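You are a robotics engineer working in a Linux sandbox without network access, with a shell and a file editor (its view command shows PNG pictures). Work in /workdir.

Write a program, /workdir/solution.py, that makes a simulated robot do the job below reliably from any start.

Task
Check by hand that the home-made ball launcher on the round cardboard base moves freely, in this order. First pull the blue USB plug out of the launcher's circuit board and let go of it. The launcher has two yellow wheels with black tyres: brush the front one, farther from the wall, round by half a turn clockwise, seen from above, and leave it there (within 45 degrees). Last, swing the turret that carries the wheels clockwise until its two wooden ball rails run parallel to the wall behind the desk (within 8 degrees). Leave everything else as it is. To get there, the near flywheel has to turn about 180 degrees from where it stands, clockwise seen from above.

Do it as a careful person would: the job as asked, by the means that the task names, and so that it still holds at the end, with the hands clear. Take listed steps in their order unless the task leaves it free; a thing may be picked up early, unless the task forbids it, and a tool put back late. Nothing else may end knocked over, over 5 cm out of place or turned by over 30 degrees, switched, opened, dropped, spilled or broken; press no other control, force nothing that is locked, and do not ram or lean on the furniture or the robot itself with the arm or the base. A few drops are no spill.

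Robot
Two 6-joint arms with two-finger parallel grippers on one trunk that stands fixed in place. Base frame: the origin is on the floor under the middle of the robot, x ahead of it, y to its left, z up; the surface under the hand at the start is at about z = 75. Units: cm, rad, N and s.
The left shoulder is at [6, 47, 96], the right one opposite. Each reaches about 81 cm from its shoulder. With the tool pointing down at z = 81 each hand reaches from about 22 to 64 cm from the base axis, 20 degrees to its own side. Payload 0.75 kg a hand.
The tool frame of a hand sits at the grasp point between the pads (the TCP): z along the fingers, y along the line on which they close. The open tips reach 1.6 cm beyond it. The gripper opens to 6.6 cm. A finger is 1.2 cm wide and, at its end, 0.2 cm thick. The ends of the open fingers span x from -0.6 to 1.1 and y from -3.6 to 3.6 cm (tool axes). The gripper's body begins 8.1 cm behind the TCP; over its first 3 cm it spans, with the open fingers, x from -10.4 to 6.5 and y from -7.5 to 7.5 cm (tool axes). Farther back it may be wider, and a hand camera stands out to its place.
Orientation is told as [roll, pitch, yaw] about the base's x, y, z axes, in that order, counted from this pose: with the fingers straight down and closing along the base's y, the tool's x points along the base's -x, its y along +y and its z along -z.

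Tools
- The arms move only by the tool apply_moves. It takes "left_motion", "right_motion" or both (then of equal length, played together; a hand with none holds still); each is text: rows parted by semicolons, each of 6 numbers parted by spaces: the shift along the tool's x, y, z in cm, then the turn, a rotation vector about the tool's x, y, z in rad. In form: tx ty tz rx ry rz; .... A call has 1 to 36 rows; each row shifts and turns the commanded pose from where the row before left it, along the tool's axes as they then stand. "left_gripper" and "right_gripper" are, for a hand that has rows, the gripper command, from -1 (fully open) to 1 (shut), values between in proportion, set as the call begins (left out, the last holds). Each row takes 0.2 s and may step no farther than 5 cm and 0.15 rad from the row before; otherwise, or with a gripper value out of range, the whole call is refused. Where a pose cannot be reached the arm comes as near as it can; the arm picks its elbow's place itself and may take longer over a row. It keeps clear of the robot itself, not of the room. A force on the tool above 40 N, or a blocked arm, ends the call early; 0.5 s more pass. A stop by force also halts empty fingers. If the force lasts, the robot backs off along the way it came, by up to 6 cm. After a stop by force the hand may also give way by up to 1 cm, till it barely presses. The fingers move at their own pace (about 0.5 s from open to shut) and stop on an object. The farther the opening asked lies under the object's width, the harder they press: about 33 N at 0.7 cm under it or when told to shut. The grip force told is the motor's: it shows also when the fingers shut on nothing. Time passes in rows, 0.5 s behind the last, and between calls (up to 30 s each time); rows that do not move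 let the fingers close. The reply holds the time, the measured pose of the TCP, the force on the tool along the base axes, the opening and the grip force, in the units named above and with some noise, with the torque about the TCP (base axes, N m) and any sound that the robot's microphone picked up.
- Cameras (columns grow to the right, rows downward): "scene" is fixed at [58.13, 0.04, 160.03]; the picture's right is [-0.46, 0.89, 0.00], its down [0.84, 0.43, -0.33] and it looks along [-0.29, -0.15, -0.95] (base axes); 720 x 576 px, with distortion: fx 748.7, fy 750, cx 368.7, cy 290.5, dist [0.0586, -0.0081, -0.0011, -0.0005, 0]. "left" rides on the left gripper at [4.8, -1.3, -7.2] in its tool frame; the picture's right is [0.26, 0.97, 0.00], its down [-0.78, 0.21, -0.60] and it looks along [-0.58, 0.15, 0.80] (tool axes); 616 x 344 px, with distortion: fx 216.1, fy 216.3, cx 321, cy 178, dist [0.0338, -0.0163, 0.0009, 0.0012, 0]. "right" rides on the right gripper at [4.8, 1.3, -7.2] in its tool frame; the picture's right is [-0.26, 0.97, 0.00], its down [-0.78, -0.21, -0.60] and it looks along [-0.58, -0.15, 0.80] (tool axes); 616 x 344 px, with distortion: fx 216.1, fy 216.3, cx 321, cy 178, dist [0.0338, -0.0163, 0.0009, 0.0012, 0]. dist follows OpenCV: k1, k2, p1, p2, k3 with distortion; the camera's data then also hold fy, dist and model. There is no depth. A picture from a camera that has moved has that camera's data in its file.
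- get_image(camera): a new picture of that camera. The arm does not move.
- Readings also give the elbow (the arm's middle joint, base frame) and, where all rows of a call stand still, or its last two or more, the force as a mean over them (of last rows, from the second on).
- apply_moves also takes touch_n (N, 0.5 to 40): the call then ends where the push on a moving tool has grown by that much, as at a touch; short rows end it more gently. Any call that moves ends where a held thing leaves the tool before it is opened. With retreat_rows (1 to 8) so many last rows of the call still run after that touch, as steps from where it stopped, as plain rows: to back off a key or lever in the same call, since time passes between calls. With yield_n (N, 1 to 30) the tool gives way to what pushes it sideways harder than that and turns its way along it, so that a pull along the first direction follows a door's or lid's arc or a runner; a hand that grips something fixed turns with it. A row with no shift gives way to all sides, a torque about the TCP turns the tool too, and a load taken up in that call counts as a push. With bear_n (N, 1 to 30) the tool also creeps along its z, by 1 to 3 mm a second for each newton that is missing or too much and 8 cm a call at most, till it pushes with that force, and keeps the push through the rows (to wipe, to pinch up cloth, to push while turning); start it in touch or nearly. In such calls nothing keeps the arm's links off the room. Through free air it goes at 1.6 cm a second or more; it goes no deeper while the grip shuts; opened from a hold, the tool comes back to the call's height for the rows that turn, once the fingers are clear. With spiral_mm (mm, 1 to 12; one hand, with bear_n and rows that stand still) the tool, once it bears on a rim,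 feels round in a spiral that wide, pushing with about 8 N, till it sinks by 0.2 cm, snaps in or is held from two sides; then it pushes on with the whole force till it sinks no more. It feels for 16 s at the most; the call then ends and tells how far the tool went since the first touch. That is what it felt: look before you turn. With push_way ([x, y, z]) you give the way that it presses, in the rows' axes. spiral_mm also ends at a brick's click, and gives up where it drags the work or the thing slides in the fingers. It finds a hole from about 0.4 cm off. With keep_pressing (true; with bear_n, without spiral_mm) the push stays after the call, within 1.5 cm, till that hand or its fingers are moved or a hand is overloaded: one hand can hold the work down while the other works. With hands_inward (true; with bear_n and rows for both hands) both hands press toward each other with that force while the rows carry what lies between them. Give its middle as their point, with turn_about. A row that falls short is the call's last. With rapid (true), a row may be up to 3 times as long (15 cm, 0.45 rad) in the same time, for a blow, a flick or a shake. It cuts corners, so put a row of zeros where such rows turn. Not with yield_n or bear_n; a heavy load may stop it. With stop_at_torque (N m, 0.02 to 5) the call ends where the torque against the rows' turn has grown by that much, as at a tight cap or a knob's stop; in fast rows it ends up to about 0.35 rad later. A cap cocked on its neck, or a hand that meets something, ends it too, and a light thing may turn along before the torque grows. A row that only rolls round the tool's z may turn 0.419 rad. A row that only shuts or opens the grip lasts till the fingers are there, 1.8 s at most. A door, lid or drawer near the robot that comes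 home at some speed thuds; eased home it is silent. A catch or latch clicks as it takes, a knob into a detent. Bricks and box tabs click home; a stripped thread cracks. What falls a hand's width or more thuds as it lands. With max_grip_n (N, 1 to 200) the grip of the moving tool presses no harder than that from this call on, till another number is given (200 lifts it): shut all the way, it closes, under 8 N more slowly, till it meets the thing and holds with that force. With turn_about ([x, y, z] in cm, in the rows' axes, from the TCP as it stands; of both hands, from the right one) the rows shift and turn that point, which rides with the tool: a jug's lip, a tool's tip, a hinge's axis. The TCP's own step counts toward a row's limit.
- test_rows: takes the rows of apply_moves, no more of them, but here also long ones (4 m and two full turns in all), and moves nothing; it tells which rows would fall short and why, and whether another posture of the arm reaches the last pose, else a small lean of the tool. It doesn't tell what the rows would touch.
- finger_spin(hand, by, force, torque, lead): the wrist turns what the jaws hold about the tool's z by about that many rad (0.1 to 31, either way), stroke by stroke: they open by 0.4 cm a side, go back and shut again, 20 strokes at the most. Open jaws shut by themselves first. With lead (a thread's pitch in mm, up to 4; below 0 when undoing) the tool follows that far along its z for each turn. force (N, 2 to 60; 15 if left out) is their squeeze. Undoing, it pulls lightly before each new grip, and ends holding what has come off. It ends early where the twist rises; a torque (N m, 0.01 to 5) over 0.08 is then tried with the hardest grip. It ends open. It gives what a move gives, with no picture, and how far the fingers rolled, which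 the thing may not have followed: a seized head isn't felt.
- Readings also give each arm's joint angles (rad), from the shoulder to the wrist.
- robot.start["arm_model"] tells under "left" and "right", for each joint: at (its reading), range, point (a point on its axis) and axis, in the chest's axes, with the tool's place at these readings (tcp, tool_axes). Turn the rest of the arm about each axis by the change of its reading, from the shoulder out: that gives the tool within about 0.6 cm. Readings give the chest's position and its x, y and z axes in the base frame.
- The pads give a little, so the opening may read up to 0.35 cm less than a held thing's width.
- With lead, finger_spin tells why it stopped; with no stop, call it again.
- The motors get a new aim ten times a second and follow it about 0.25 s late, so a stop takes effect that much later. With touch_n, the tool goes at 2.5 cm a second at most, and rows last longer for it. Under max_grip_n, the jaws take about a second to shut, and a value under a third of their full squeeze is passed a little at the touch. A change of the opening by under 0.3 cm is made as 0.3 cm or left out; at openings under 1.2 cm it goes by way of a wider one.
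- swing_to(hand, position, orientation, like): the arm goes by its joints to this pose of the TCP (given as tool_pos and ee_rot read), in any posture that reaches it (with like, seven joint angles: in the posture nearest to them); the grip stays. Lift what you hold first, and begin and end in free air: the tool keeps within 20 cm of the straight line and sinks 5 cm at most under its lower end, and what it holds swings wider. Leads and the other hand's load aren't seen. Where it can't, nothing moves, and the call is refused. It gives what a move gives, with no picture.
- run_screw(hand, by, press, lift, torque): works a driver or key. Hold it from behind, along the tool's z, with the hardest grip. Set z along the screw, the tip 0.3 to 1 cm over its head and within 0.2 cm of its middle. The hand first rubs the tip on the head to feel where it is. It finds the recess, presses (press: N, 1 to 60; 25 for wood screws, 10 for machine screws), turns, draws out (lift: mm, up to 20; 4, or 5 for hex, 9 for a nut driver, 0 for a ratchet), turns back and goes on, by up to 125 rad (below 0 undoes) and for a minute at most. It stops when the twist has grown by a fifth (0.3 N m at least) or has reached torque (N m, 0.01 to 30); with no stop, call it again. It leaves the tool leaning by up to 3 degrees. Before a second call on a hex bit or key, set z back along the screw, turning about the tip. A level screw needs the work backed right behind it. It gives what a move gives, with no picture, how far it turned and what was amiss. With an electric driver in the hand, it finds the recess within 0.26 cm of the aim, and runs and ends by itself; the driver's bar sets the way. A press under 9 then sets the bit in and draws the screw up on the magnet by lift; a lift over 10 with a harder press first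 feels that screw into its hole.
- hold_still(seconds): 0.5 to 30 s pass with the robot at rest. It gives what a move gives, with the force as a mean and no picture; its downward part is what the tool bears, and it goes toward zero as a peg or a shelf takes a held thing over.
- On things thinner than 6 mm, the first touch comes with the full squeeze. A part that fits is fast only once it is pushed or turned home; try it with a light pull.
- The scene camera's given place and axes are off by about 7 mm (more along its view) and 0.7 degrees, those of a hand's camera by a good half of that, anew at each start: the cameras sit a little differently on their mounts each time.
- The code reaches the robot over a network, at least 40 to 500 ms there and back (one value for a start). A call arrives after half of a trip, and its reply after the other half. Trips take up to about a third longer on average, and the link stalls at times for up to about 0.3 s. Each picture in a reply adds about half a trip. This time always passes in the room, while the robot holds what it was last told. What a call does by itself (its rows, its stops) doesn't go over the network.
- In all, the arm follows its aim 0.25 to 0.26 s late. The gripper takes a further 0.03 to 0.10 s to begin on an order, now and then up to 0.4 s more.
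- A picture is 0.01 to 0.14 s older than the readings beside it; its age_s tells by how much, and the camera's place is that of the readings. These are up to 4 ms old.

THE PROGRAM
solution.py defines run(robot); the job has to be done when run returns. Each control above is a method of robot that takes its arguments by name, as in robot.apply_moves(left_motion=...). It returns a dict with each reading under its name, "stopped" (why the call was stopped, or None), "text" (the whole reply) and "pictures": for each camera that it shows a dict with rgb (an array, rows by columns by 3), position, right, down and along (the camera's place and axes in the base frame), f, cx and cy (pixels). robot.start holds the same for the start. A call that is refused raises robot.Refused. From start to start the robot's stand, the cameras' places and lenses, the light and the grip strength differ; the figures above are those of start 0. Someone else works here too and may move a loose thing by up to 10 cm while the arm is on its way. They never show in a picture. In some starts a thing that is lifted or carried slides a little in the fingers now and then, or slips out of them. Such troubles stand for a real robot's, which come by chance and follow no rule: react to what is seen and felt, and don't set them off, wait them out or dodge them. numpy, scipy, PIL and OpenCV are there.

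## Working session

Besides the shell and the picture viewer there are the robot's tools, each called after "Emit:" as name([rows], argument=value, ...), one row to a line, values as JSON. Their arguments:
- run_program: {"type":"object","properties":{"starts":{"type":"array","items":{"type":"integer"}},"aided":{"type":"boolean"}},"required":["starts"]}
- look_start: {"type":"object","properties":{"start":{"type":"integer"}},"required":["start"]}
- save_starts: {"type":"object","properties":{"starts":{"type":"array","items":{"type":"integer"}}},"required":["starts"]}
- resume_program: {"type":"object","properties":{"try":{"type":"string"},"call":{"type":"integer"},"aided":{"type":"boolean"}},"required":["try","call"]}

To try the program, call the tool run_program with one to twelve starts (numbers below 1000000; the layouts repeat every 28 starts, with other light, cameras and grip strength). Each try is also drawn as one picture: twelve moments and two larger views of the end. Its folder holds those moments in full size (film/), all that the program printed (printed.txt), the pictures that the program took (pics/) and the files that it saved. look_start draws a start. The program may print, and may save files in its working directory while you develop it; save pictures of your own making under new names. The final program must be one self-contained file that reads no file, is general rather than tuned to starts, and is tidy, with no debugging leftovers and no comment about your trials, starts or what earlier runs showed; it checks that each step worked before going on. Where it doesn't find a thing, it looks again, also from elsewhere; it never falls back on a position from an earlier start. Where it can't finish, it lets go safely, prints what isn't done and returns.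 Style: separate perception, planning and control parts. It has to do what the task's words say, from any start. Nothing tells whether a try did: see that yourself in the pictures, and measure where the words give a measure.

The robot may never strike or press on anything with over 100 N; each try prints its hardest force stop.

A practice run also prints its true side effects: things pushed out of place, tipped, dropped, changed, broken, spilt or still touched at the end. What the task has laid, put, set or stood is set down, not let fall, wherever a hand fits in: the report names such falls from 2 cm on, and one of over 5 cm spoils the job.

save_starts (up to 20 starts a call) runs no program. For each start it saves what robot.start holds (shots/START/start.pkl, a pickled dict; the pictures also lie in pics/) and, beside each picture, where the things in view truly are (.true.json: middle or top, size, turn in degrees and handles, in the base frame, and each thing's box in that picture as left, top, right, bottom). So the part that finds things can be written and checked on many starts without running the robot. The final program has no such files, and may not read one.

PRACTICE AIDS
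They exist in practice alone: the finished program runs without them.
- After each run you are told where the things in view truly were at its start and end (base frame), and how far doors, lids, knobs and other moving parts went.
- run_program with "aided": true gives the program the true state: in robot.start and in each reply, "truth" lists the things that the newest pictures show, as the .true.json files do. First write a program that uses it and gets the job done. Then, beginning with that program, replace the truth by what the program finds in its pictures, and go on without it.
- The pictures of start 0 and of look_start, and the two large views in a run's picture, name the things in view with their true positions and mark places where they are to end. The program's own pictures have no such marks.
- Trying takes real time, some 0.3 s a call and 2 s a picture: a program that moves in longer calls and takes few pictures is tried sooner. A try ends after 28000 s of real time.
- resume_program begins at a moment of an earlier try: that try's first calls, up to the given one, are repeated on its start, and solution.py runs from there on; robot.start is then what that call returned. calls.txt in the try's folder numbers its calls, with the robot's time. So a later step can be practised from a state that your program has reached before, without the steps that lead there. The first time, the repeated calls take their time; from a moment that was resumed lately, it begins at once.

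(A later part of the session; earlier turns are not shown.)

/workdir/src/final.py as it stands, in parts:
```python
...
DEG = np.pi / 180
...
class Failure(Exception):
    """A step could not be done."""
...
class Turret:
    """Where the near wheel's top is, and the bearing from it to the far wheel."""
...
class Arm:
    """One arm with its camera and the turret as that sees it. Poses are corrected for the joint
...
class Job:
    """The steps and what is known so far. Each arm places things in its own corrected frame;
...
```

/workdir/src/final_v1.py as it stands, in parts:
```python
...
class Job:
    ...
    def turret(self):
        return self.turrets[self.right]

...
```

Emit:
run_program(starts=[9,10,11,12,13,14,15,16,17,18,19,20], aided=true)

```text
start 9: the program ran to its end; ended at 188 s after 119 calls; force stops 0; side effects: none; picture: runs/026_start9/film.png
truly, at the start (base frame, cm): usb plug middle [45.3, -5.9, 76.7], turned -90.0 degrees; near flywheel middle [48.1, 0.1, 90.0], turned to -0.0 degrees (shut 0.0, open 360.0); launcher turret middle [49.3, 12.1, 97.4], turned to 20.0 degrees (shut 0.0, open 30.0); jumper wire middle [42.9, 6.5, 76.6]; jumper wire middle [42.5, 10.1, 75.9]; jumper wire middle [47.0, -6.9, 83.2]; jumper wire middle [46.5, -5.7, 83.3]; jumper wire middle [37.3, 7.7, 74.6]; jumper wire middle [41.8, 12.7, 75.2]; far flywheel middle [58.0, 3.6, 90.2], turned to -0.0 degrees (shut 0.0, open 360.0); jumper wire middle [47.9, -0.2, 81.0]; jumper wire middle [37.0, 8.6, 74.1]; jumper wire middle [43.6, -1.9, 75.8]; jumper wire middle [44.2, -5.0, 77.6]; AA battery middle [52.4, 13.8, 76.6], turned -92.0 degrees; jumper wire middle [45.2, -14.2, 75.5]
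truly, at the end (base frame, cm): usb plug middle [42.3, -5.8, 76.3], turned -93.0 degrees; near flywheel middle [47.5, 2.1, 90.0], turned to -177.1 degrees (shut 0.0, open 360.0); launcher turret middle [52.4, 13.2, 97.4], turned to 2.2 degrees (shut 0.0, open 30.0); jumper wire middle [45.7, -4.6, 83.3]; jumper wire middle [46.3, -6.1, 82.8]; jumper wire middle [37.2, 8.7, 75.4]; jumper wire middle [41.8, 12.6, 75.2]; jumper wire middle [42.5, 10.0, 75.9]; jumper wire middle [42.8, 7.1, 76.8]; jumper wire middle [37.0, 8.6, 74.0]; jumper wire middle [44.1, -5.4, 77.5]; jumper wire middle [45.1, -14.3, 75.5]; jumper wire middle [43.4, -4.9, 76.2]; jumper wire middle [47.8, -0.2, 81.0]; jumper wire middle [49.5, -16.1, 76.2]; jumper wire middle [43.5, -1.9, 75.8]
truly, parts that move: near flywheel turns from 0 (shut) to 360 (open) degrees: -0 at the start, -177.1 to 1.5 on the way, -177.1 at the end; launcher turret turns from 0 (shut) to 30 (open) degrees: 20 at the start, 2.2 to 20.3 on the way, 2.2 at the end; far flywheel turns from 0 (shut) to 360 (open) degrees: -0 at the start, -0.1 to -0 on the way, -0.1 at the end
Done: the plug is out, the wheel has turned by 176 degrees and the rails lie 1 degrees off the wall's line.

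start 10: the program ran to its end; ended at 207 s after 110 calls; force stops 0; side effects: none; picture: runs/026_start10/film.png
truly, at the start (base frame, cm): usb plug middle [50.3, -5.9, 76.7], turned -90.0 degrees; near flywheel middle [53.1, 0.1, 90.0], turned to -0.0 degrees (shut 0.0, open 360.0); launcher turret middle [54.3, 12.1, 97.4], turned to 20.0 degrees (shut 0.0, open 30.0); jumper wire middle [42.3, 7.7, 74.6]; jumper wire middle [42.0, 8.6, 74.1]; jumper wire middle [47.9, 6.5, 76.6]; jumper wire middle [47.5, 10.1, 75.9]; jumper wire middle [46.8, 12.7, 75.2]; jumper wire middle [52.9, -0.2, 81.0]; jumper wire middle [51.5, -5.6, 83.3]; far flywheel middle [63.0, 3.7, 90.2], turned to -0.0 degrees (shut 0.0, open 360.0); jumper wire middle [52.0, -6.9, 83.2]; jumper wire middle [48.6, -1.9, 75.8]; jumper wire middle [49.2, -5.0, 77.6]; jumper wire middle [48.4, -4.9, 76.3]; AA battery middle [57.4, 13.8, 76.6], turned -92.0 degrees
truly, at the end (base frame, cm): usb plug middle [47.0, -5.6, 76.2], turned -87.0 degrees; near flywheel middle [52.4, 2.1, 90.0], turned to -165.6 degrees (shut 0.0, open 360.0); launcher turret middle [57.1, 13.2, 97.4], turned to 3.2 degrees (shut 0.0, open 30.0); jumper wire middle [50.5, -4.5, 83.3]; jumper wire middle [51.2, -6.0, 82.8]; jumper wire middle [42.0, 8.5, 75.3]; jumper wire middle [46.7, 12.7, 75.2]; jumper wire middle [47.4, 10.2, 75.9]; string of hot glue middle [49.2, 21.3, 75.3], turned -90.0 degrees; jumper wire middle [41.9, 8.7, 73.9]; jumper wire middle [47.7, 7.0, 76.7]; jumper wire middle [48.9, -5.3, 77.5]; jumper wire middle [49.9, -14.1, 75.5]; jumper wire middle [48.2, -4.8, 76.2]; jumper wire middle [52.7, -0.1, 81.0]; jumper wire middle [54.2, -16.0, 76.2]
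truly, parts that move: near flywheel turns from 0 (shut) to 360 (open) degrees: -0 at the start, -165.6 to 3.7 on the way, -165.6 at the end; launcher turret turns from 0 (shut) to 30 (open) degrees: 20 at the start, 3.2 to 22 on the way, 3.2 at the end; far flywheel turns from 0 (shut) to 360 (open) degrees: -0 at the start, -0 to -0 on the way, -0 at the end
Done: the plug is out, the wheel has turned by 165 degrees and the rails lie 2 degrees off the wall's line.

start 11: the program ran to its end; ended at 207 s after 127 calls; force stops 0; side effects: none; picture: runs/026_start11/film.png
truly, at the start (base frame, cm): usb plug middle [50.3, -0.9, 76.7], turned -90.0 degrees; near flywheel middle [53.1, 5.1, 90.0], turned to -0.0 degrees (shut 0.0, open 360.0); launcher turret middle [54.3, 17.1, 97.4], turned to 20.0 degrees (shut 0.0, open 30.0); jumper wire middle [42.3, 12.7, 74.6]; jumper wire middle [42.0, 13.6, 74.1]; jumper wire middle [47.9, 11.5, 76.6]; jumper wire middle [47.5, 15.1, 75.9]; jumper wire middle [46.8, 17.7, 75.2]; jumper wire middle [51.5, -0.7, 83.3]; jumper wire middle [52.9, 4.8, 81.0]; jumper wire middle [52.0, -1.9, 83.2]; jumper wire middle [48.6, 3.1, 75.8]; jumper wire middle [49.2, 0.0, 77.6]; jumper wire middle [48.4, 0.1, 76.3]; far flywheel middle [63.0, 8.6, 90.2], turned to -0.0 degrees (shut 0.0, open 360.0); AA battery middle [57.4, 18.8, 76.6], turned -92.0 degrees
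truly, at the end (base frame, cm): usb plug middle [47.0, -0.7, 76.3], turned -90.0 degrees; near flywheel middle [52.4, 7.1, 90.0], turned to -170.9 degrees (shut 0.0, open 360.0); launcher turret middle [57.3, 18.2, 97.4], turned to 2.8 degrees (shut 0.0, open 30.0); jumper wire middle [50.5, 0.5, 83.3]; jumper wire middle [51.2, -1.0, 82.8]; jumper wire middle [46.8, 17.8, 75.2]; jumper wire middle [47.4, 15.1, 75.9]; jumper wire middle [42.1, 12.7, 74.8]; string of hot glue middle [49.2, 26.3, 75.3], turned -90.0 degrees; jumper wire middle [41.9, 13.7, 74.0]; jumper wire middle [47.8, 11.7, 76.6]; jumper wire middle [49.0, -0.2, 77.5]; jumper wire middle [49.9, -9.2, 75.5]; jumper wire middle [48.1, 0.2, 76.2]; jumper wire middle [54.3, -11.1, 76.2]; jumper wire middle [52.7, 4.8, 81.0]
truly, parts that move: near flywheel turns from 0 (shut) to 360 (open) degrees: -0 at the start, -171 to 0.6 on the way, -170.9 at the end; launcher turret turns from 0 (shut) to 30 (open) degrees: 20 at the start, 2.8 to 21.6 on the way, 2.8 at the end; far flywheel turns from 0 (shut) to 360 (open) degrees: -0 at the start, -0.7 to -0 on the way, -0.6 at the end
Done: the plug is out, the wheel has turned by 170 degrees and the rails lie 1 degrees off the wall's line.

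start 12: the program ran to its end; ended at 211 s after 118 calls; force stops 0; side effects: none; picture: runs/026_start12/film.png
truly, at the start (base frame, cm): usb plug middle [50.3, -5.9, 76.7], turned -90.0 degrees; near flywheel middle [53.1, 0.1, 90.0], turned to -0.0 degrees (shut 0.0, open 360.0); launcher turret middle [54.3, 12.1, 97.4], turned to 20.0 degrees (shut 0.0, open 30.0); jumper wire middle [51.5, -5.6, 83.3]; jumper wire middle [52.0, -6.9, 83.2]; jumper wire middle [42.3, 7.7, 74.6]; jumper wire middle [49.2, -5.0, 77.6]; jumper wire middle [42.0, 8.6, 74.1]; jumper wire middle [50.2, -14.2, 75.5]; jumper wire middle [48.4, -4.9, 76.3]; jumper wire middle [47.9, 6.5, 76.6]; jumper wire middle [47.5, 10.1, 75.9]; jumper wire middle [52.9, -0.2, 81.0]; jumper wire middle [46.8, 12.7, 75.2]; jumper wire middle [48.6, -1.9, 75.8]; jumper wire middle [54.6, -16.0, 76.2]
truly, at the end (base frame, cm): usb plug middle [47.2, -5.8, 76.3], turned -93.0 degrees; near flywheel middle [52.5, 2.2, 90.0], turned to -178.9 degrees (shut 0.0, open 360.0); launcher turret middle [57.3, 13.3, 97.4], turned to 2.7 degrees (shut 0.0, open 30.0); jumper wire middle [50.6, -4.4, 83.3]; jumper wire middle [51.3, -6.0, 82.8]; jumper wire middle [47.2, 13.9, 75.4]; jumper wire middle [47.4, 10.2, 75.9]; string of hot glue middle [49.2, 21.3, 75.3], turned -90.0 degrees; jumper wire middle [42.1, 7.6, 74.8]; jumper wire middle [41.9, 8.7, 74.0]; jumper wire middle [49.0, -5.2, 77.5]; jumper wire middle [47.8, 6.5, 76.6]; jumper wire middle [50.0, -14.1, 75.5]; jumper wire middle [48.3, -4.8, 76.2]; jumper wire middle [52.8, -0.1, 81.0]; jumper wire middle [54.4, -16.0, 76.2]
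truly, parts that move: near flywheel turns from 0 (shut) to 360 (open) degrees: -0 at the start, -178.9 to 0.7 on the way, -178.9 at the end; launcher turret turns from 0 (shut) to 30 (open) degrees: 20 at the start, 2.7 to 20.2 on the way, 2.7 at the end; far flywheel turns from 0 (shut) to 360 (open) degrees: -0 at the start, -0.8 to -0 on the way, -0.8 at the end
Done: the plug is out, the wheel has turned by 179 degrees and the rails lie 1 degrees off the wall's line.

start 13: the program ran to its end; ended at 249 s after 130 calls; force stops 0; side effects: none; picture: runs/026_start13/film.png
truly, at the start (base frame, cm): usb plug middle [50.3, -0.9, 76.7], turned -90.0 degrees; near flywheel middle [53.1, 5.1, 90.0], turned to -0.0 degrees (shut 0.0, open 360.0); launcher turret middle [54.3, 17.1, 97.4], turned to 20.0 degrees (shut 0.0, open 30.0); jumper wire middle [52.0, -1.9, 83.2]; jumper wire middle [51.5, -0.6, 83.3]; jumper wire middle [50.2, -9.2, 75.5]; jumper wire middle [49.2, 0.0, 77.6]; jumper wire middle [48.4, 0.1, 76.3]; jumper wire middle [54.6, -11.0, 76.2]; jumper wire middle [52.9, 4.8, 81.0]; jumper wire middle [48.6, 3.1, 75.8]; hot glue stick middle [56.8, -18.8, 76.3], turned -16.0 degrees; hot glue stick middle [57.1, -17.7, 76.3], turned -16.0 degrees; hot glue stick middle [57.4, -16.5, 76.3], turned -16.0 degrees; sensor lead middle [57.9, -3.6, 77.9]; sensor lead middle [58.2, -3.6, 78.0]
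truly, at the end (base frame, cm): usb plug middle [46.8, -0.5, 76.3], turned -87.0 degrees; near flywheel middle [52.3, 7.3, 90.0], turned to -173.4 degrees (shut 0.0, open 360.0); launcher turret middle [57.4, 18.2, 97.4], turned to 1.5 degrees (shut 0.0, open 30.0); jumper wire middle [50.4, 0.6, 83.3]; jumper wire middle [51.0, -0.9, 82.8]; jumper wire middle [46.7, 17.8, 75.2]; jumper wire middle [41.9, 11.8, 75.2]; jumper wire middle [47.4, 15.2, 75.9]; jumper wire middle [41.8, 13.8, 74.0]; string of hot glue middle [49.2, 26.3, 75.3], turned -90.0 degrees; jumper wire middle [48.8, -0.2, 77.5]; jumper wire middle [47.7, 11.7, 76.6]; jumper wire middle [49.6, -9.1, 75.5]; jumper wire middle [48.0, 0.2, 76.2]; jumper wire middle [52.6, 4.8, 81.0]; jumper wire middle [54.1, -11.1, 76.2]
truly, parts that move: near flywheel turns from 0 (shut) to 360 (open) degrees: -0 at the start, -173.4 to -0 on the way, -173.4 at the end; launcher turret turns from 0 (shut) to 30 (open) degrees: 20 at the start, 1.5 to 20.6 on the way, 1.5 at the end; far flywheel turns from 0 (shut) to 360 (open) degrees: -0 at the start, -0 to 0.1 on the way, 0.1 at the end
Done: the plug is out, the wheel has turned by 173 degrees and the rails lie 1 degrees off the wall's line.

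start 14: the program ran to its end; ended at 179 s after 114 calls; force stops 0; side effects: none; picture: runs/026_start14/film.png
truly, at the start (base frame, cm): usb plug middle [50.3, -5.9, 76.7], turned -90.0 degrees; near flywheel middle [53.1, 0.1, 90.0], turned to -0.0 degrees (shut 0.0, open 360.0); launcher turret middle [54.3, 12.1, 97.4], turned to 20.0 degrees (shut 0.0, open 30.0); jumper wire middle [42.3, 7.7, 74.6]; jumper wire middle [42.0, 8.6, 74.1]; jumper wire middle [47.9, 6.5, 76.6]; jumper wire middle [47.5, 10.1, 75.9]; jumper wire middle [51.5, -5.7, 83.3]; jumper wire middle [46.8, 12.7, 75.2]; jumper wire middle [52.9, -0.2, 81.0]; jumper wire middle [52.0, -6.9, 83.2]; far flywheel middle [63.0, 3.6, 90.2], turned to -0.0 degrees (shut 0.0, open 360.0); jumper wire middle [48.6, -1.9, 75.8]; string of hot glue middle [49.2, 21.3, 75.3], turned -90.0 degrees; jumper wire middle [49.2, -5.0, 77.6]; jumper wire middle [48.4, -4.9, 76.3]
truly, at the end (base frame, cm): usb plug middle [47.2, -5.5, 76.3], turned -88.0 degrees; near flywheel middle [52.5, 2.0, 90.0], turned to -171.6 degrees (shut 0.0, open 360.0); launcher turret middle [57.1, 13.2, 97.4], turned to 3.5 degrees (shut 0.0, open 30.0); jumper wire middle [50.7, -4.6, 83.3]; jumper wire middle [51.4, -6.1, 82.9]; jumper wire middle [46.8, 12.7, 75.2]; jumper wire middle [42.1, 7.3, 74.9]; jumper wire middle [47.5, 10.1, 75.9]; jumper wire middle [42.0, 8.6, 74.0]; string of hot glue middle [49.2, 21.3, 75.3], turned -90.0 degrees; jumper wire middle [47.8, 6.5, 76.6]; jumper wire middle [49.1, -5.2, 77.5]; jumper wire middle [50.1, -14.2, 75.5]; jumper wire middle [48.3, -4.8, 76.2]; jumper wire middle [52.8, -0.2, 81.0]; jumper wire middle [54.5, -16.1, 76.2]
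truly, parts that move: near flywheel turns from 0 (shut) to 360 (open) degrees: -0 at the start, -171.6 to -0 on the way, -171.6 at the end; launcher turret turns from 0 (shut) to 30 (open) degrees: 20 at the start, 3.5 to 20.6 on the way, 3.5 at the end; far flywheel turns from 0 (shut) to 360 (open) degrees: -0 at the start, -0.1 to -0 on the way, -0.1 at the end
Done: the plug is out, the wheel has turned by 170 degrees and the rails lie 2 degrees off the wall's line.

start 15: the program ran to its end; ended at 210 s after 128 calls; force stops 0; side effects: none; picture: runs/026_start15/film.png
truly, at the start (base frame, cm): usb plug middle [50.3, -0.9, 76.7], turned -90.0 degrees; near flywheel middle [53.1, 5.1, 90.0], turned to -0.0 degrees (shut 0.0, open 360.0); launcher turret middle [54.3, 17.1, 97.4], turned to 20.0 degrees (shut 0.0, open 30.0); jumper wire middle [42.3, 12.7, 74.6]; jumper wire middle [51.5, -0.7, 83.3]; jumper wire middle [52.0, -1.9, 83.2]; jumper wire middle [42.0, 13.6, 74.1]; jumper wire middle [47.9, 11.5, 76.6]; jumper wire middle [52.9, 4.8, 81.0]; jumper wire middle [47.5, 15.1, 75.9]; jumper wire middle [46.8, 17.7, 75.2]; jumper wire middle [49.2, 0.0, 77.6]; jumper wire middle [48.6, 3.1, 75.8]; jumper wire middle [48.4, 0.1, 76.3]; far flywheel middle [63.0, 8.6, 90.2], turned to -0.0 degrees (shut 0.0, open 360.0); jumper wire middle [50.2, -9.2, 75.5]
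truly, at the end (base frame, cm): usb plug middle [46.9, -1.0, 76.2], turned -97.0 degrees; near flywheel middle [52.3, 7.0, 90.0], turned to -168.4 degrees (shut 0.0, open 360.0); launcher turret middle [57.3, 18.0, 97.4], turned to 2.4 degrees (shut 0.0, open 30.0); jumper wire middle [50.4, 0.3, 83.3]; jumper wire middle [51.0, -1.2, 82.8]; jumper wire middle [47.2, 18.7, 75.4]; jumper wire middle [47.4, 15.0, 75.9]; jumper wire middle [42.0, 12.7, 74.7]; string of hot glue middle [49.2, 26.3, 75.3], turned -90.0 degrees; jumper wire middle [41.9, 13.6, 74.0]; jumper wire middle [48.8, -0.4, 77.5]; jumper wire middle [47.7, 11.6, 76.6]; jumper wire middle [49.7, -9.3, 75.5]; jumper wire middle [48.0, 0.0, 76.2]; jumper wire middle [52.6, 4.6, 81.0]; jumper wire middle [54.1, -11.2, 76.3]
truly, parts that move: near flywheel turns from 0 (shut) to 360 (open) degrees: -0 at the start, -168.8 to -0 on the way, -168.4 at the end; launcher turret turns from 0 (shut) to 30 (open) degrees: 20 at the start, 2.4 to 21.4 on the way, 2.4 at the end; far flywheel turns from 0 (shut) to 360 (open) degrees: -0 at the start, -0 to 0.4 on the way, 0.4 at the end
Done: the plug is out, the wheel has turned by 168 degrees and the rails lie 1 degrees off the wall's line.

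start 16: the program ran to its end; ended at 187 s after 119 calls; force stops 0; side effects: none; picture: runs/026_start16/film.png
truly, at the start (base frame, cm): usb plug middle [50.3, -5.9, 76.7], turned -90.0 degrees; near flywheel middle [53.1, 0.1, 90.0], turned to -0.0 degrees (shut 0.0, open 360.0); launcher turret middle [54.3, 12.1, 97.4], turned to 20.0 degrees (shut 0.0, open 30.0); jumper wire middle [42.3, 7.7, 74.6]; jumper wire middle [42.0, 8.6, 74.1]; jumper wire middle [47.5, 10.1, 75.9]; jumper wire middle [47.9, 6.5, 76.6]; jumper wire middle [46.8, 12.7, 75.2]; jumper wire middle [52.9, -0.2, 81.0]; jumper wire middle [51.5, -5.7, 83.3]; far flywheel middle [63.0, 3.6, 90.2], turned to -0.0 degrees (shut 0.0, open 360.0); jumper wire middle [52.0, -6.9, 83.2]; jumper wire middle [48.6, -1.9, 75.8]; jumper wire middle [49.2, -5.0, 77.6]; jumper wire middle [48.4, -4.9, 76.3]; AA battery middle [57.4, 13.8, 76.6], turned -92.0 degrees
truly, at the end (base frame, cm): usb plug middle [47.3, -5.5, 76.3], turned -88.0 degrees; near flywheel middle [52.6, 2.2, 90.0], turned to -168.7 degrees (shut 0.0, open 360.0); launcher turret middle [57.4, 13.3, 97.4], turned to 2.5 degrees (shut 0.0, open 30.0); jumper wire middle [50.7, -4.5, 83.3]; jumper wire middle [51.4, -6.0, 82.8]; jumper wire middle [46.8, 12.7, 75.2]; jumper wire middle [42.1, 7.3, 75.0]; jumper wire middle [47.5, 10.1, 75.9]; jumper wire middle [42.0, 8.7, 74.0]; string of hot glue middle [49.2, 21.3, 75.3], turned -90.0 degrees; jumper wire middle [47.9, 6.6, 76.6]; jumper wire middle [49.2, -5.3, 77.5]; jumper wire middle [50.2, -14.2, 75.5]; jumper wire middle [48.4, -4.8, 76.3]; jumper wire middle [52.9, -0.1, 81.0]; jumper wire middle [54.6, -16.0, 76.3]
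truly, parts that move: near flywheel turns from 0 (shut) to 360 (open) degrees: -0 at the start, -168.7 to 1.6 on the way, -168.7 at the end; launcher turret turns from 0 (shut) to 30 (open) degrees: 20 at the start, 2.5 to 20.1 on the way, 2.5 at the end; far flywheel turns from 0 (shut) to 360 (open) degrees: -0 at the start, -0.1 to -0 on the way, -0.1 at the end
Done: the plug is out, the wheel has turned by 168 degrees and the rails lie 1 degrees off the wall's line.

start 17: the program ran to its end; ended at 231 s after 144 calls; force stops 0; side effects: none; picture: runs/026_start17/film.png
truly, at the start (base frame, cm): usb plug middle [50.3, -0.9, 76.7], turned -90.0 degrees; near flywheel middle [53.1, 5.1, 90.0], turned to -0.0 degrees (shut 0.0, open 360.0); launcher turret middle [54.3, 17.1, 97.4], turned to 20.0 degrees (shut 0.0, open 30.0); jumper wire middle [42.3, 12.7, 74.6]; jumper wire middle [51.5, -0.7, 83.3]; jumper wire middle [42.0, 13.6, 74.1]; jumper wire middle [47.9, 11.5, 76.6]; jumper wire middle [52.9, 4.8, 81.0]; jumper wire middle [47.5, 15.1, 75.9]; jumper wire middle [52.0, -1.9, 83.2]; jumper wire middle [46.8, 17.7, 75.2]; far flywheel middle [63.0, 8.6, 90.2], turned to -0.0 degrees (shut 0.0, open 360.0); jumper wire middle [49.2, 0.0, 77.6]; jumper wire middle [48.6, 3.1, 75.8]; jumper wire middle [48.4, 0.1, 76.3]; AA battery middle [57.4, 18.8, 76.6], turned -92.0 degrees
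truly, at the end (base frame, cm): usb plug middle [47.4, -1.1, 76.2], turned -98.0 degrees; near flywheel middle [52.6, 7.3, 90.0], turned to -170.7 degrees (shut 0.0, open 360.0); launcher turret middle [57.5, 18.3, 97.4], turned to 1.9 degrees (shut 0.0, open 30.0); jumper wire middle [50.7, 0.6, 83.3]; jumper wire middle [51.4, -0.9, 82.8]; jumper wire middle [46.8, 17.7, 75.2]; jumper wire middle [42.1, 12.3, 75.2]; jumper wire middle [47.5, 15.1, 75.9]; string of hot glue middle [49.2, 26.3, 75.3], turned -90.0 degrees; jumper wire middle [42.0, 13.6, 74.0]; jumper wire middle [47.9, 11.7, 76.6]; jumper wire middle [49.2, -0.1, 77.5]; jumper wire middle [50.2, -9.1, 75.5]; jumper wire middle [48.3, 0.2, 76.2]; jumper wire middle [52.9, 4.9, 81.0]; jumper wire middle [54.6, -11.0, 76.3]
truly, parts that move: near flywheel turns from 0 (shut) to 360 (open) degrees: -0 at the start, -170.7 to -0 on the way, -170.7 at the end; launcher turret turns from 0 (shut) to 30 (open) degrees: 20 at the start, 1.9 to 21.7 on the way, 1.9 at the end; far flywheel turns from 0 (shut) to 360 (open) degrees: -0 at the start, -0 to 0.1 on the way, 0.1 at the end
Done: the plug is out, the wheel has turned by 170 degrees and the rails lie 1 degrees off the wall's line.

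start 18: the program ran to its end; ended at 193 s after 115 calls; force stops 0; side effects: none; picture: runs/026_start18/film.png
truly, at the start (base frame, cm): usb plug middle [50.3, -5.9, 76.7], turned -90.0 degrees; near flywheel middle [53.1, 0.1, 90.0], turned to -0.0 degrees (shut 0.0, open 360.0); launcher turret middle [54.3, 12.1, 97.4], turned to 20.0 degrees (shut 0.0, open 30.0); jumper wire middle [52.0, -6.9, 83.2]; jumper wire middle [51.5, -5.7, 83.3]; jumper wire middle [50.2, -14.2, 75.5]; jumper wire middle [54.6, -16.1, 76.2]; jumper wire middle [49.2, -5.0, 77.6]; hot glue stick middle [56.8, -23.9, 76.3], turned -16.0 degrees; jumper wire middle [48.4, -4.9, 76.3]; hot glue stick middle [57.1, -22.7, 76.3], turned -16.0 degrees; jumper wire middle [42.3, 7.7, 74.6]; hot glue stick middle [57.4, -21.5, 76.3], turned -16.0 degrees; jumper wire middle [42.0, 8.6, 74.1]; opened glue stick pack middle [57.4, -20.1, 76.0], turned -106.0 degrees; jumper wire middle [52.9, -0.2, 81.0]
truly, at the end (base frame, cm): usb plug middle [47.1, -6.1, 76.2], turned -95.0 degrees; near flywheel middle [52.4, 2.1, 90.0], turned to -167.1 degrees (shut 0.0, open 360.0); launcher turret middle [57.3, 13.1, 97.4], turned to 2.2 degrees (shut 0.0, open 30.0); jumper wire middle [50.5, -4.6, 83.3]; jumper wire middle [51.2, -6.1, 82.8]; jumper wire middle [46.7, 12.6, 75.2]; jumper wire middle [42.0, 7.6, 75.1]; jumper wire middle [47.4, 10.0, 75.9]; string of hot glue middle [49.2, 21.3, 75.3], turned -90.0 degrees; jumper wire middle [41.9, 8.6, 74.0]; jumper wire middle [47.7, 6.8, 76.6]; jumper wire middle [49.0, -5.3, 77.5]; jumper wire middle [50.0, -14.3, 75.5]; jumper wire middle [48.2, -4.8, 76.2]; jumper wire middle [52.7, -0.3, 81.0]; jumper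 wire middle [54.3, -16.2, 76.2]
truly, parts that move: near flywheel turns from 0 (shut) to 360 (open) degrees: -0 at the start, -167.2 to -0 on the way, -167.1 at the end; launcher turret turns from 0 (shut) to 30 (open) degrees: 20 at the start, 2.2 to 20.7 on the way, 2.2 at the end; far flywheel turns from 0 (shut) to 360 (open) degrees: -0 at the start, -0 to 0.1 on the way, 0.1 at the end
Done: the plug is out, the wheel has turned by 166 degrees and the rails lie 1 degrees off the wall's line.

start 19: the program ran to its end; ended at 242 s after 133 calls; force stops 0; side effects: none; picture: runs/026_start19/film.png
truly, at the start (base frame, cm): usb plug middle [50.3, -0.9, 76.7], turned -90.0 degrees; near flywheel middle [53.1, 5.1, 90.0], turned to -0.0 degrees (shut 0.0, open 360.0); launcher turret middle [54.3, 17.1, 97.4], turned to 20.0 degrees (shut 0.0, open 30.0); jumper wire middle [42.3, 12.7, 74.6]; jumper wire middle [51.5, -0.7, 83.3]; jumper wire middle [42.0, 13.6, 74.1]; jumper wire middle [52.0, -1.9, 83.2]; jumper wire middle [47.9, 11.5, 76.6]; jumper wire middle [52.9, 4.8, 81.0]; jumper wire middle [47.5, 15.1, 75.9]; jumper wire middle [46.8, 17.7, 75.2]; jumper wire middle [49.2, 0.0, 77.6]; jumper wire middle [48.6, 3.1, 75.8]; jumper wire middle [50.2, -9.2, 75.5]; jumper wire middle [48.4, 0.1, 76.3]; far flywheel middle [63.0, 8.6, 90.2], turned to -0.0 degrees (shut 0.0, open 360.0)
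truly, at the end (base frame, cm): usb plug middle [47.3, -1.1, 76.2], turned -95.0 degrees; near flywheel middle [52.6, 7.2, 90.0], turned to -169.6 degrees (shut 0.0, open 360.0); launcher turret middle [57.4, 18.2, 97.4], turned to 2.2 degrees (shut 0.0, open 30.0); jumper wire middle [50.7, 0.5, 83.3]; jumper wire middle [51.4, -1.0, 82.8]; jumper wire middle [46.9, 17.9, 75.3]; string of hot glue middle [49.2, 26.3, 75.3], turned -90.0 degrees; jumper wire middle [47.5, 15.1, 75.9]; jumper wire middle [42.2, 12.5, 74.8]; jumper wire middle [42.0, 13.6, 74.0]; jumper wire middle [49.2, -0.3, 77.5]; jumper wire middle [47.9, 11.4, 76.6]; jumper wire middle [50.2, -9.2, 75.5]; jumper wire middle [48.3, 0.1, 76.3]; jumper wire middle [52.9, 4.8, 81.0]; jumper wire middle [54.6, -11.1, 76.2]
truly, parts that move: near flywheel turns from 0 (shut) to 360 (open) degrees: -0 at the start, -169.6 to -0 on the way, -169.6 at the end; launcher turret turns from 0 (shut) to 30 (open) degrees: 20 at the start, 2.2 to 21.4 on the way, 2.2 at the end; far flywheel turns from 0 (shut) to 360 (open) degrees: -0 at the start, -1.1 to -0 on the way, -1.1 at the end
Done: the plug is out, the wheel has turned by 169 degrees and the rails lie 2 degrees off the wall's line.

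start 20: the program ran to its end; ended at 222 s after 125 calls; force stops 0; side effects: none; picture: runs/026_start20/film.png
truly, at the start (base frame, cm): usb plug middle [50.3, -0.9, 76.7], turned -90.0 degrees; near flywheel middle [53.1, 5.1, 90.0], turned to -0.0 degrees (shut 0.0, open 360.0); launcher turret middle [54.3, 17.1, 97.4], turned to 20.0 degrees (shut 0.0, open 30.0); jumper wire middle [42.3, 12.7, 74.6]; jumper wire middle [42.0, 13.6, 74.1]; jumper wire middle [47.9, 11.5, 76.6]; jumper wire middle [51.5, -0.6, 83.3]; jumper wire middle [47.5, 15.1, 75.9]; jumper wire middle [52.9, 4.8, 81.0]; jumper wire middle [46.8, 17.7, 75.2]; jumper wire middle [52.0, -1.9, 83.2]; jumper wire middle [48.6, 3.1, 75.8]; jumper wire middle [49.2, 0.0, 77.6]; jumper wire middle [48.4, 0.1, 76.3]; far flywheel middle [63.0, 8.7, 90.2], turned to -0.0 degrees (shut 0.0, open 360.0); string of hot glue middle [49.2, 26.3, 75.3], turned -90.0 degrees
truly, at the end (base frame, cm): usb plug middle [47.3, -0.8, 76.3], turned -92.0 degrees; near flywheel middle [52.5, 7.1, 90.0], turned to -174.5 degrees (shut 0.0, open 360.0); launcher turret middle [57.3, 18.2, 97.4], turned to 2.5 degrees (shut 0.0, open 30.0); jumper wire middle [50.6, 0.5, 83.3]; jumper wire middle [51.3, -1.0, 82.8]; jumper wire middle [47.2, 18.6, 75.4]; jumper wire middle [47.5, 15.1, 75.9]; string of hot glue middle [49.2, 26.3, 75.3], turned -90.0 degrees; jumper wire middle [42.2, 12.6, 74.7]; jumper wire middle [42.0, 13.6, 74.0]; jumper wire middle [49.1, -0.3, 77.5]; jumper wire middle [47.8, 11.6, 76.6]; jumper wire middle [50.1, -9.2, 75.5]; jumper wire middle [48.3, 0.1, 76.2]; jumper wire middle [52.8, 4.8, 81.0]; jumper wire middle [54.4, -11.1, 76.2]
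truly, parts that move: near flywheel turns from 0 (shut) to 360 (open) degrees: -0 at the start, -174.5 to 0.1 on the way, -174.5 at the end; launcher turret turns from 0 (shut) to 30 (open) degrees: 20 at the start, 2.5 to 20.7 on the way, 2.5 at the end; far flywheel turns from 0 (shut) to 360 (open) degrees: -0 at the start, -0 to 0.1 on the way, 0.1 at the end
Done: the plug is out, the wheel has turned by 173 degrees and the rails lie 1 degrees off the wall's line.
```

```bash
cd /workdir; cat > src/exp2.py <<'E'

ONCE=set()
def once(k):
    if k in ONCE: return False
    ONCE.add(k); return True
_w=Job.wheel_from_above
Job.wheel_from_above=lambda s:(_w(s)[0],None)
_wn=wall_normal
def wall_normal(views,wheel):
    r=_wn(views,wheel); print('wall',len(views),r and round(r/DEG,2))
    return r if len(views)==3 else None
_g=Arm.grip
def grip(s,c,**k):
    r=_g(s,c,**k)
    if k.get('max_grip_n') and once(k['max_grip_n']): raise Failure('injected')
    return r
Arm.grip=grip
_b=Job.brush
def brush(s,arm,*a):
    _b(s,arm,*a)
    if s.turned>60*DEG and once('stale'): arm.turret=Turret(arm.turret.wheel+[-4,-7,0],arm.turret.line)
Job.brush=brush
E
cat src/final.py src/dev.py src/exp2.py > solution.py; sed -n 316,346p src/final.py
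```

```text
def fit_joint_offsets(arm, shots, expected):
    """The joint offsets under which all shots show the wheels level and in one place.
    Gives the offsets, the near wheel and the wheel line, or None if the shots don't agree."""
    offsets, centre, line = arm.offsets, expected, None
    for _ in range(2):
        seen = []
        for shot in shots:
            view = arm.view(shot, offsets)
            near, far = find_wheels(view, centre)
            if near:
                seen.append((shot, near, far))
                centre = near.centre
                line = wheel_line(view, near, far) if far else line
        if len(seen) < 3:
            return None

        def misfit(x):
            errors = [x[:6] / JOINT_OFFSET_SPREAD, x[9:10], x[10:] / 0.12]
            for (shot, *rims), slack in zip(seen, x[10:].reshape(-1, 3)):
                view = arm.view(shot, x[:6])
                for rim, place in zip(rims, (0, turn(x[9] * UP) @ WHEEL_TO_WHEEL)):
                    if rim:
                        middle = x[6:9] + slack + place
                        radii = np.linalg.norm(view.on_level(rim.edge, middle[2]) - middle, axis=1)
                        errors.append(np.arcsinh((radii - RIM_RADIUS) / 0.08) * 0.7)
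            return np.concatenate(errors)

        x = least_squares(misfit, np.r_[offsets, centre, line or 0, np.zeros(3 * len(seen))],
                          x_scale="jac", max_nfev=40).x
        offsets, centre, line = x[:6], x[6:9], None if line is None else x[9]
    return (offsets, centre, line) if line is not None and abs(x[10:]).max() < 0.4 else None
```

Emit:
run_program(starts=[21,2,0], aided=true)

```text
start 21: the program ran to its end; ended at 68 s after 44 calls; force stops 0; side effects: none; picture: runs/027_start21/film.png
truly, at the start (base frame, cm): usb plug middle [50.3, -0.9, 76.7], turned -90.0 degrees; near flywheel middle [53.1, 5.1, 90.0], turned to -0.0 degrees (shut 0.0, open 360.0); launcher turret middle [54.3, 17.1, 97.4], turned to 20.0 degrees (shut 0.0, open 30.0); jumper wire middle [51.5, -0.7, 83.3]; jumper wire middle [42.3, 12.7, 74.6]; jumper wire middle [47.9, 11.5, 76.6]; jumper wire middle [42.0, 13.6, 74.1]; jumper wire middle [52.9, 4.8, 81.0]; jumper wire middle [52.0, -1.9, 83.2]; jumper wire middle [47.5, 15.1, 75.9]; jumper wire middle [46.8, 17.7, 75.2]; far flywheel middle [63.0, 8.6, 90.2], turned to -0.0 degrees (shut 0.0, open 360.0); jumper wire middle [49.2, 0.0, 77.6]; jumper wire middle [48.6, 3.1, 75.8]; jumper wire middle [48.4, 0.1, 76.3]; AA battery middle [57.4, 18.8, 76.6], turned -92.0 degrees
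truly, at the end (base frame, cm): usb plug middle [50.3, -0.9, 76.7], turned -90.0 degrees; near flywheel middle [53.1, 5.1, 90.0], turned to -0.0 degrees (shut 0.0, open 360.0); launcher turret middle [54.3, 17.1, 97.4], turned to 20.0 degrees (shut 0.0, open 30.0); jumper wire middle [51.5, -0.7, 83.3]; jumper wire middle [52.0, -1.9, 83.2]; jumper wire middle [52.9, 4.8, 81.0]; jumper wire middle [42.3, 12.7, 74.6]; jumper wire middle [50.2, -9.2, 75.5]; jumper wire middle [42.0, 13.6, 74.1]; jumper wire middle [47.9, 11.5, 76.6]; jumper wire middle [49.2, 0.0, 77.6]; jumper wire middle [47.5, 15.1, 75.9]; far flywheel middle [63.0, 8.6, 90.2], turned to -0.0 degrees (shut 0.0, open 360.0); jumper wire middle [48.6, 3.1, 75.8]; jumper wire middle [48.4, 0.1, 76.3]; usb charger middle [35.0, -15.7, 64.8], turned 180.0 degrees
truly, parts that move: near flywheel turns from 0 (shut) to 360 (open) degrees: -0 at the start, -0 to -0 on the way, -0 at the end; launcher turret turns from 0 (shut) to 30 (open) degrees: 20 at the start, 20 to 20 on the way, 20 at the end; far flywheel turns from 0 (shut) to 360 (open) degrees: -0 at the start, -0 to -0 on the way, -0 at the end
Could not pull the USB plug: the launcher's wheels are not to be seen.
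Could not pull the USB plug: the launcher's wheels are not to be seen.
Could not pull the USB plug: the launcher's wheels are not to be seen.
Could not pull the USB plug: the launcher's wheels are not to be seen.
Could not pull the USB plug: the launcher's wheels are not to be seen.
Not done: pull the USB plug, turn the front wheel, swing the turret.

start 2: the program ran to its end; ended at 373 s after 211 calls; force stops 0; side effects: none; picture: runs/027_start2/film.png
truly, at the start (base frame, cm): usb plug middle [50.3, -0.9, 76.7], turned -90.0 degrees; near flywheel middle [53.1, 5.1, 90.0], turned to -0.0 degrees (shut 0.0, open 360.0); launcher turret middle [54.3, 17.1, 97.4], turned to 20.0 degrees (shut 0.0, open 30.0); jumper wire middle [42.3, 12.7, 74.6]; jumper wire middle [42.0, 13.6, 74.1]; jumper wire middle [47.9, 11.5, 76.6]; jumper wire middle [52.0, -1.9, 83.2]; jumper wire middle [51.5, -0.7, 83.3]; jumper wire middle [47.5, 15.1, 75.9]; jumper wire middle [52.9, 4.8, 81.0]; jumper wire middle [46.8, 17.7, 75.2]; jumper wire middle [50.2, -9.2, 75.5]; jumper wire middle [48.6, 3.1, 75.8]; jumper wire middle [49.2, 0.0, 77.6]; jumper wire middle [48.4, 0.1, 76.3]; far flywheel middle [63.0, 8.6, 90.2], turned to -0.0 degrees (shut 0.0, open 360.0)
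truly, at the end (base frame, cm): usb plug middle [47.3, -0.9, 76.3], turned -91.0 degrees; near flywheel middle [52.6, 7.0, 90.0], turned to -175.4 degrees (shut 0.0, open 360.0); launcher turret middle [57.3, 18.2, 97.4], turned to 2.8 degrees (shut 0.0, open 30.0); jumper wire middle [50.8, 0.4, 83.3]; jumper wire middle [51.5, -1.1, 82.8]; jumper wire middle [46.9, 17.7, 75.2]; string of hot glue middle [49.2, 26.3, 75.3], turned -90.0 degrees; jumper wire middle [47.6, 15.0, 75.9]; jumper wire middle [42.2, 12.5, 74.8]; jumper wire middle [42.1, 13.6, 74.0]; jumper wire middle [49.2, -0.2, 77.5]; jumper wire middle [47.9, 11.5, 76.6]; jumper wire middle [50.3, -9.2, 75.5]; jumper wire middle [48.5, 0.3, 76.2]; jumper wire middle [52.9, 4.8, 81.0]; jumper wire middle [54.7, -11.1, 76.2]
truly, parts that move: near flywheel turns from 0 (shut) to 360 (open) degrees: -0 at the start, -175.4 to 0.7 on the way, -175.4 at the end; launcher turret turns from 0 (shut) to 30 (open) degrees: 20 at the start, 2.8 to 22.5 on the way, 2.8 at the end; far flywheel turns from 0 (shut) to 360 (open) degrees: -0 at the start, -0.8 to -0 on the way, -0.8 at the end
wall 4 -0.23
Could not pull the USB plug: injected.
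wall 4 0.94
wall 3 0.98
Could not swing the turret: injected.
Done: the plug is out, the wheel has turned by 175 degrees and the rails lie 1 degrees off the wall's line.

start 0: the program ran to its end; ended at 305 s after 199 calls; force stops 0; side effects: none; picture: runs/027_start0/film.png
truly, at the start (base frame, cm): usb plug middle [45.3, -5.9, 76.7], turned -90.0 degrees; near flywheel middle [48.1, 0.1, 90.0], turned to -0.0 degrees (shut 0.0, open 360.0); launcher turret middle [49.3, 12.1, 97.4], turned to 20.0 degrees (shut 0.0, open 30.0); jumper wire middle [46.5, -5.7, 83.3]; jumper wire middle [47.0, -6.9, 83.2]; jumper wire middle [47.9, -0.2, 81.0]; jumper wire middle [37.3, 7.7, 74.6]; jumper wire middle [42.9, 6.5, 76.6]; hot glue stick middle [51.8, -23.9, 76.3], turned -16.0 degrees; hot glue stick middle [52.1, -22.7, 76.3], turned -16.0 degrees; jumper wire middle [37.0, 8.6, 74.1]; hot glue stick middle [52.4, -21.5, 76.3], turned -16.0 degrees; far flywheel middle [58.0, 3.6, 90.2], turned to -0.0 degrees (shut 0.0, open 360.0); jumper wire middle [42.5, 10.1, 75.9]; jumper wire middle [49.6, -16.1, 76.2]; jumper wire middle [45.2, -14.2, 75.5]
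truly, at the end (base frame, cm): usb plug middle [42.2, -5.9, 76.2], turned -90.0 degrees; near flywheel middle [48.1, 0.0, 90.0], turned to -174.0 degrees (shut 0.0, open 360.0); launcher turret middle [49.3, 12.0, 97.4], turned to 20.4 degrees (shut 0.0, open 30.0); jumper wire middle [47.0, -7.0, 83.2]; jumper wire middle [46.5, -5.7, 83.3]; jumper wire middle [37.1, 8.2, 75.5]; jumper wire middle [41.8, 12.7, 75.2]; jumper wire middle [42.5, 10.1, 75.9]; jumper wire middle [37.0, 8.4, 73.9]; jumper wire middle [42.8, 6.9, 76.8]; jumper wire middle [45.2, -14.2, 75.5]; jumper wire middle [44.2, -5.5, 77.5]; jumper wire middle [43.4, -4.7, 76.3]; jumper wire middle [49.6, -16.1, 76.2]; jumper wire middle [47.9, -0.2, 81.0]; AA battery middle [52.4, 13.8, 76.6], turned -92.0 degrees
truly, parts that move: near flywheel turns from 0 (shut) to 360 (open) degrees: -0 at the start, -174 to 0.6 on the way, -174 at the end; launcher turret turns from 0 (shut) to 30 (open) degrees: 20 at the start, 19.6 to 20.8 on the way, 20.4 at the end; far flywheel turns from 0 (shut) to 360 (open) degrees: -0 at the start, -0.1 to -0 on the way, -0.1 at the end
wall 4 -0.62
Could not pull the USB plug: injected.
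Could not pull the USB plug: the launcher's wheels are not to be seen.
Could not pull the USB plug: the launcher's wheels are not to be seen.
Could not pull the USB plug: the launcher's wheels are not to be seen.
wall 4 -0.4
wall 3 -0.42
Could not swing the turret: injected.
Not done: swing the turret.
```

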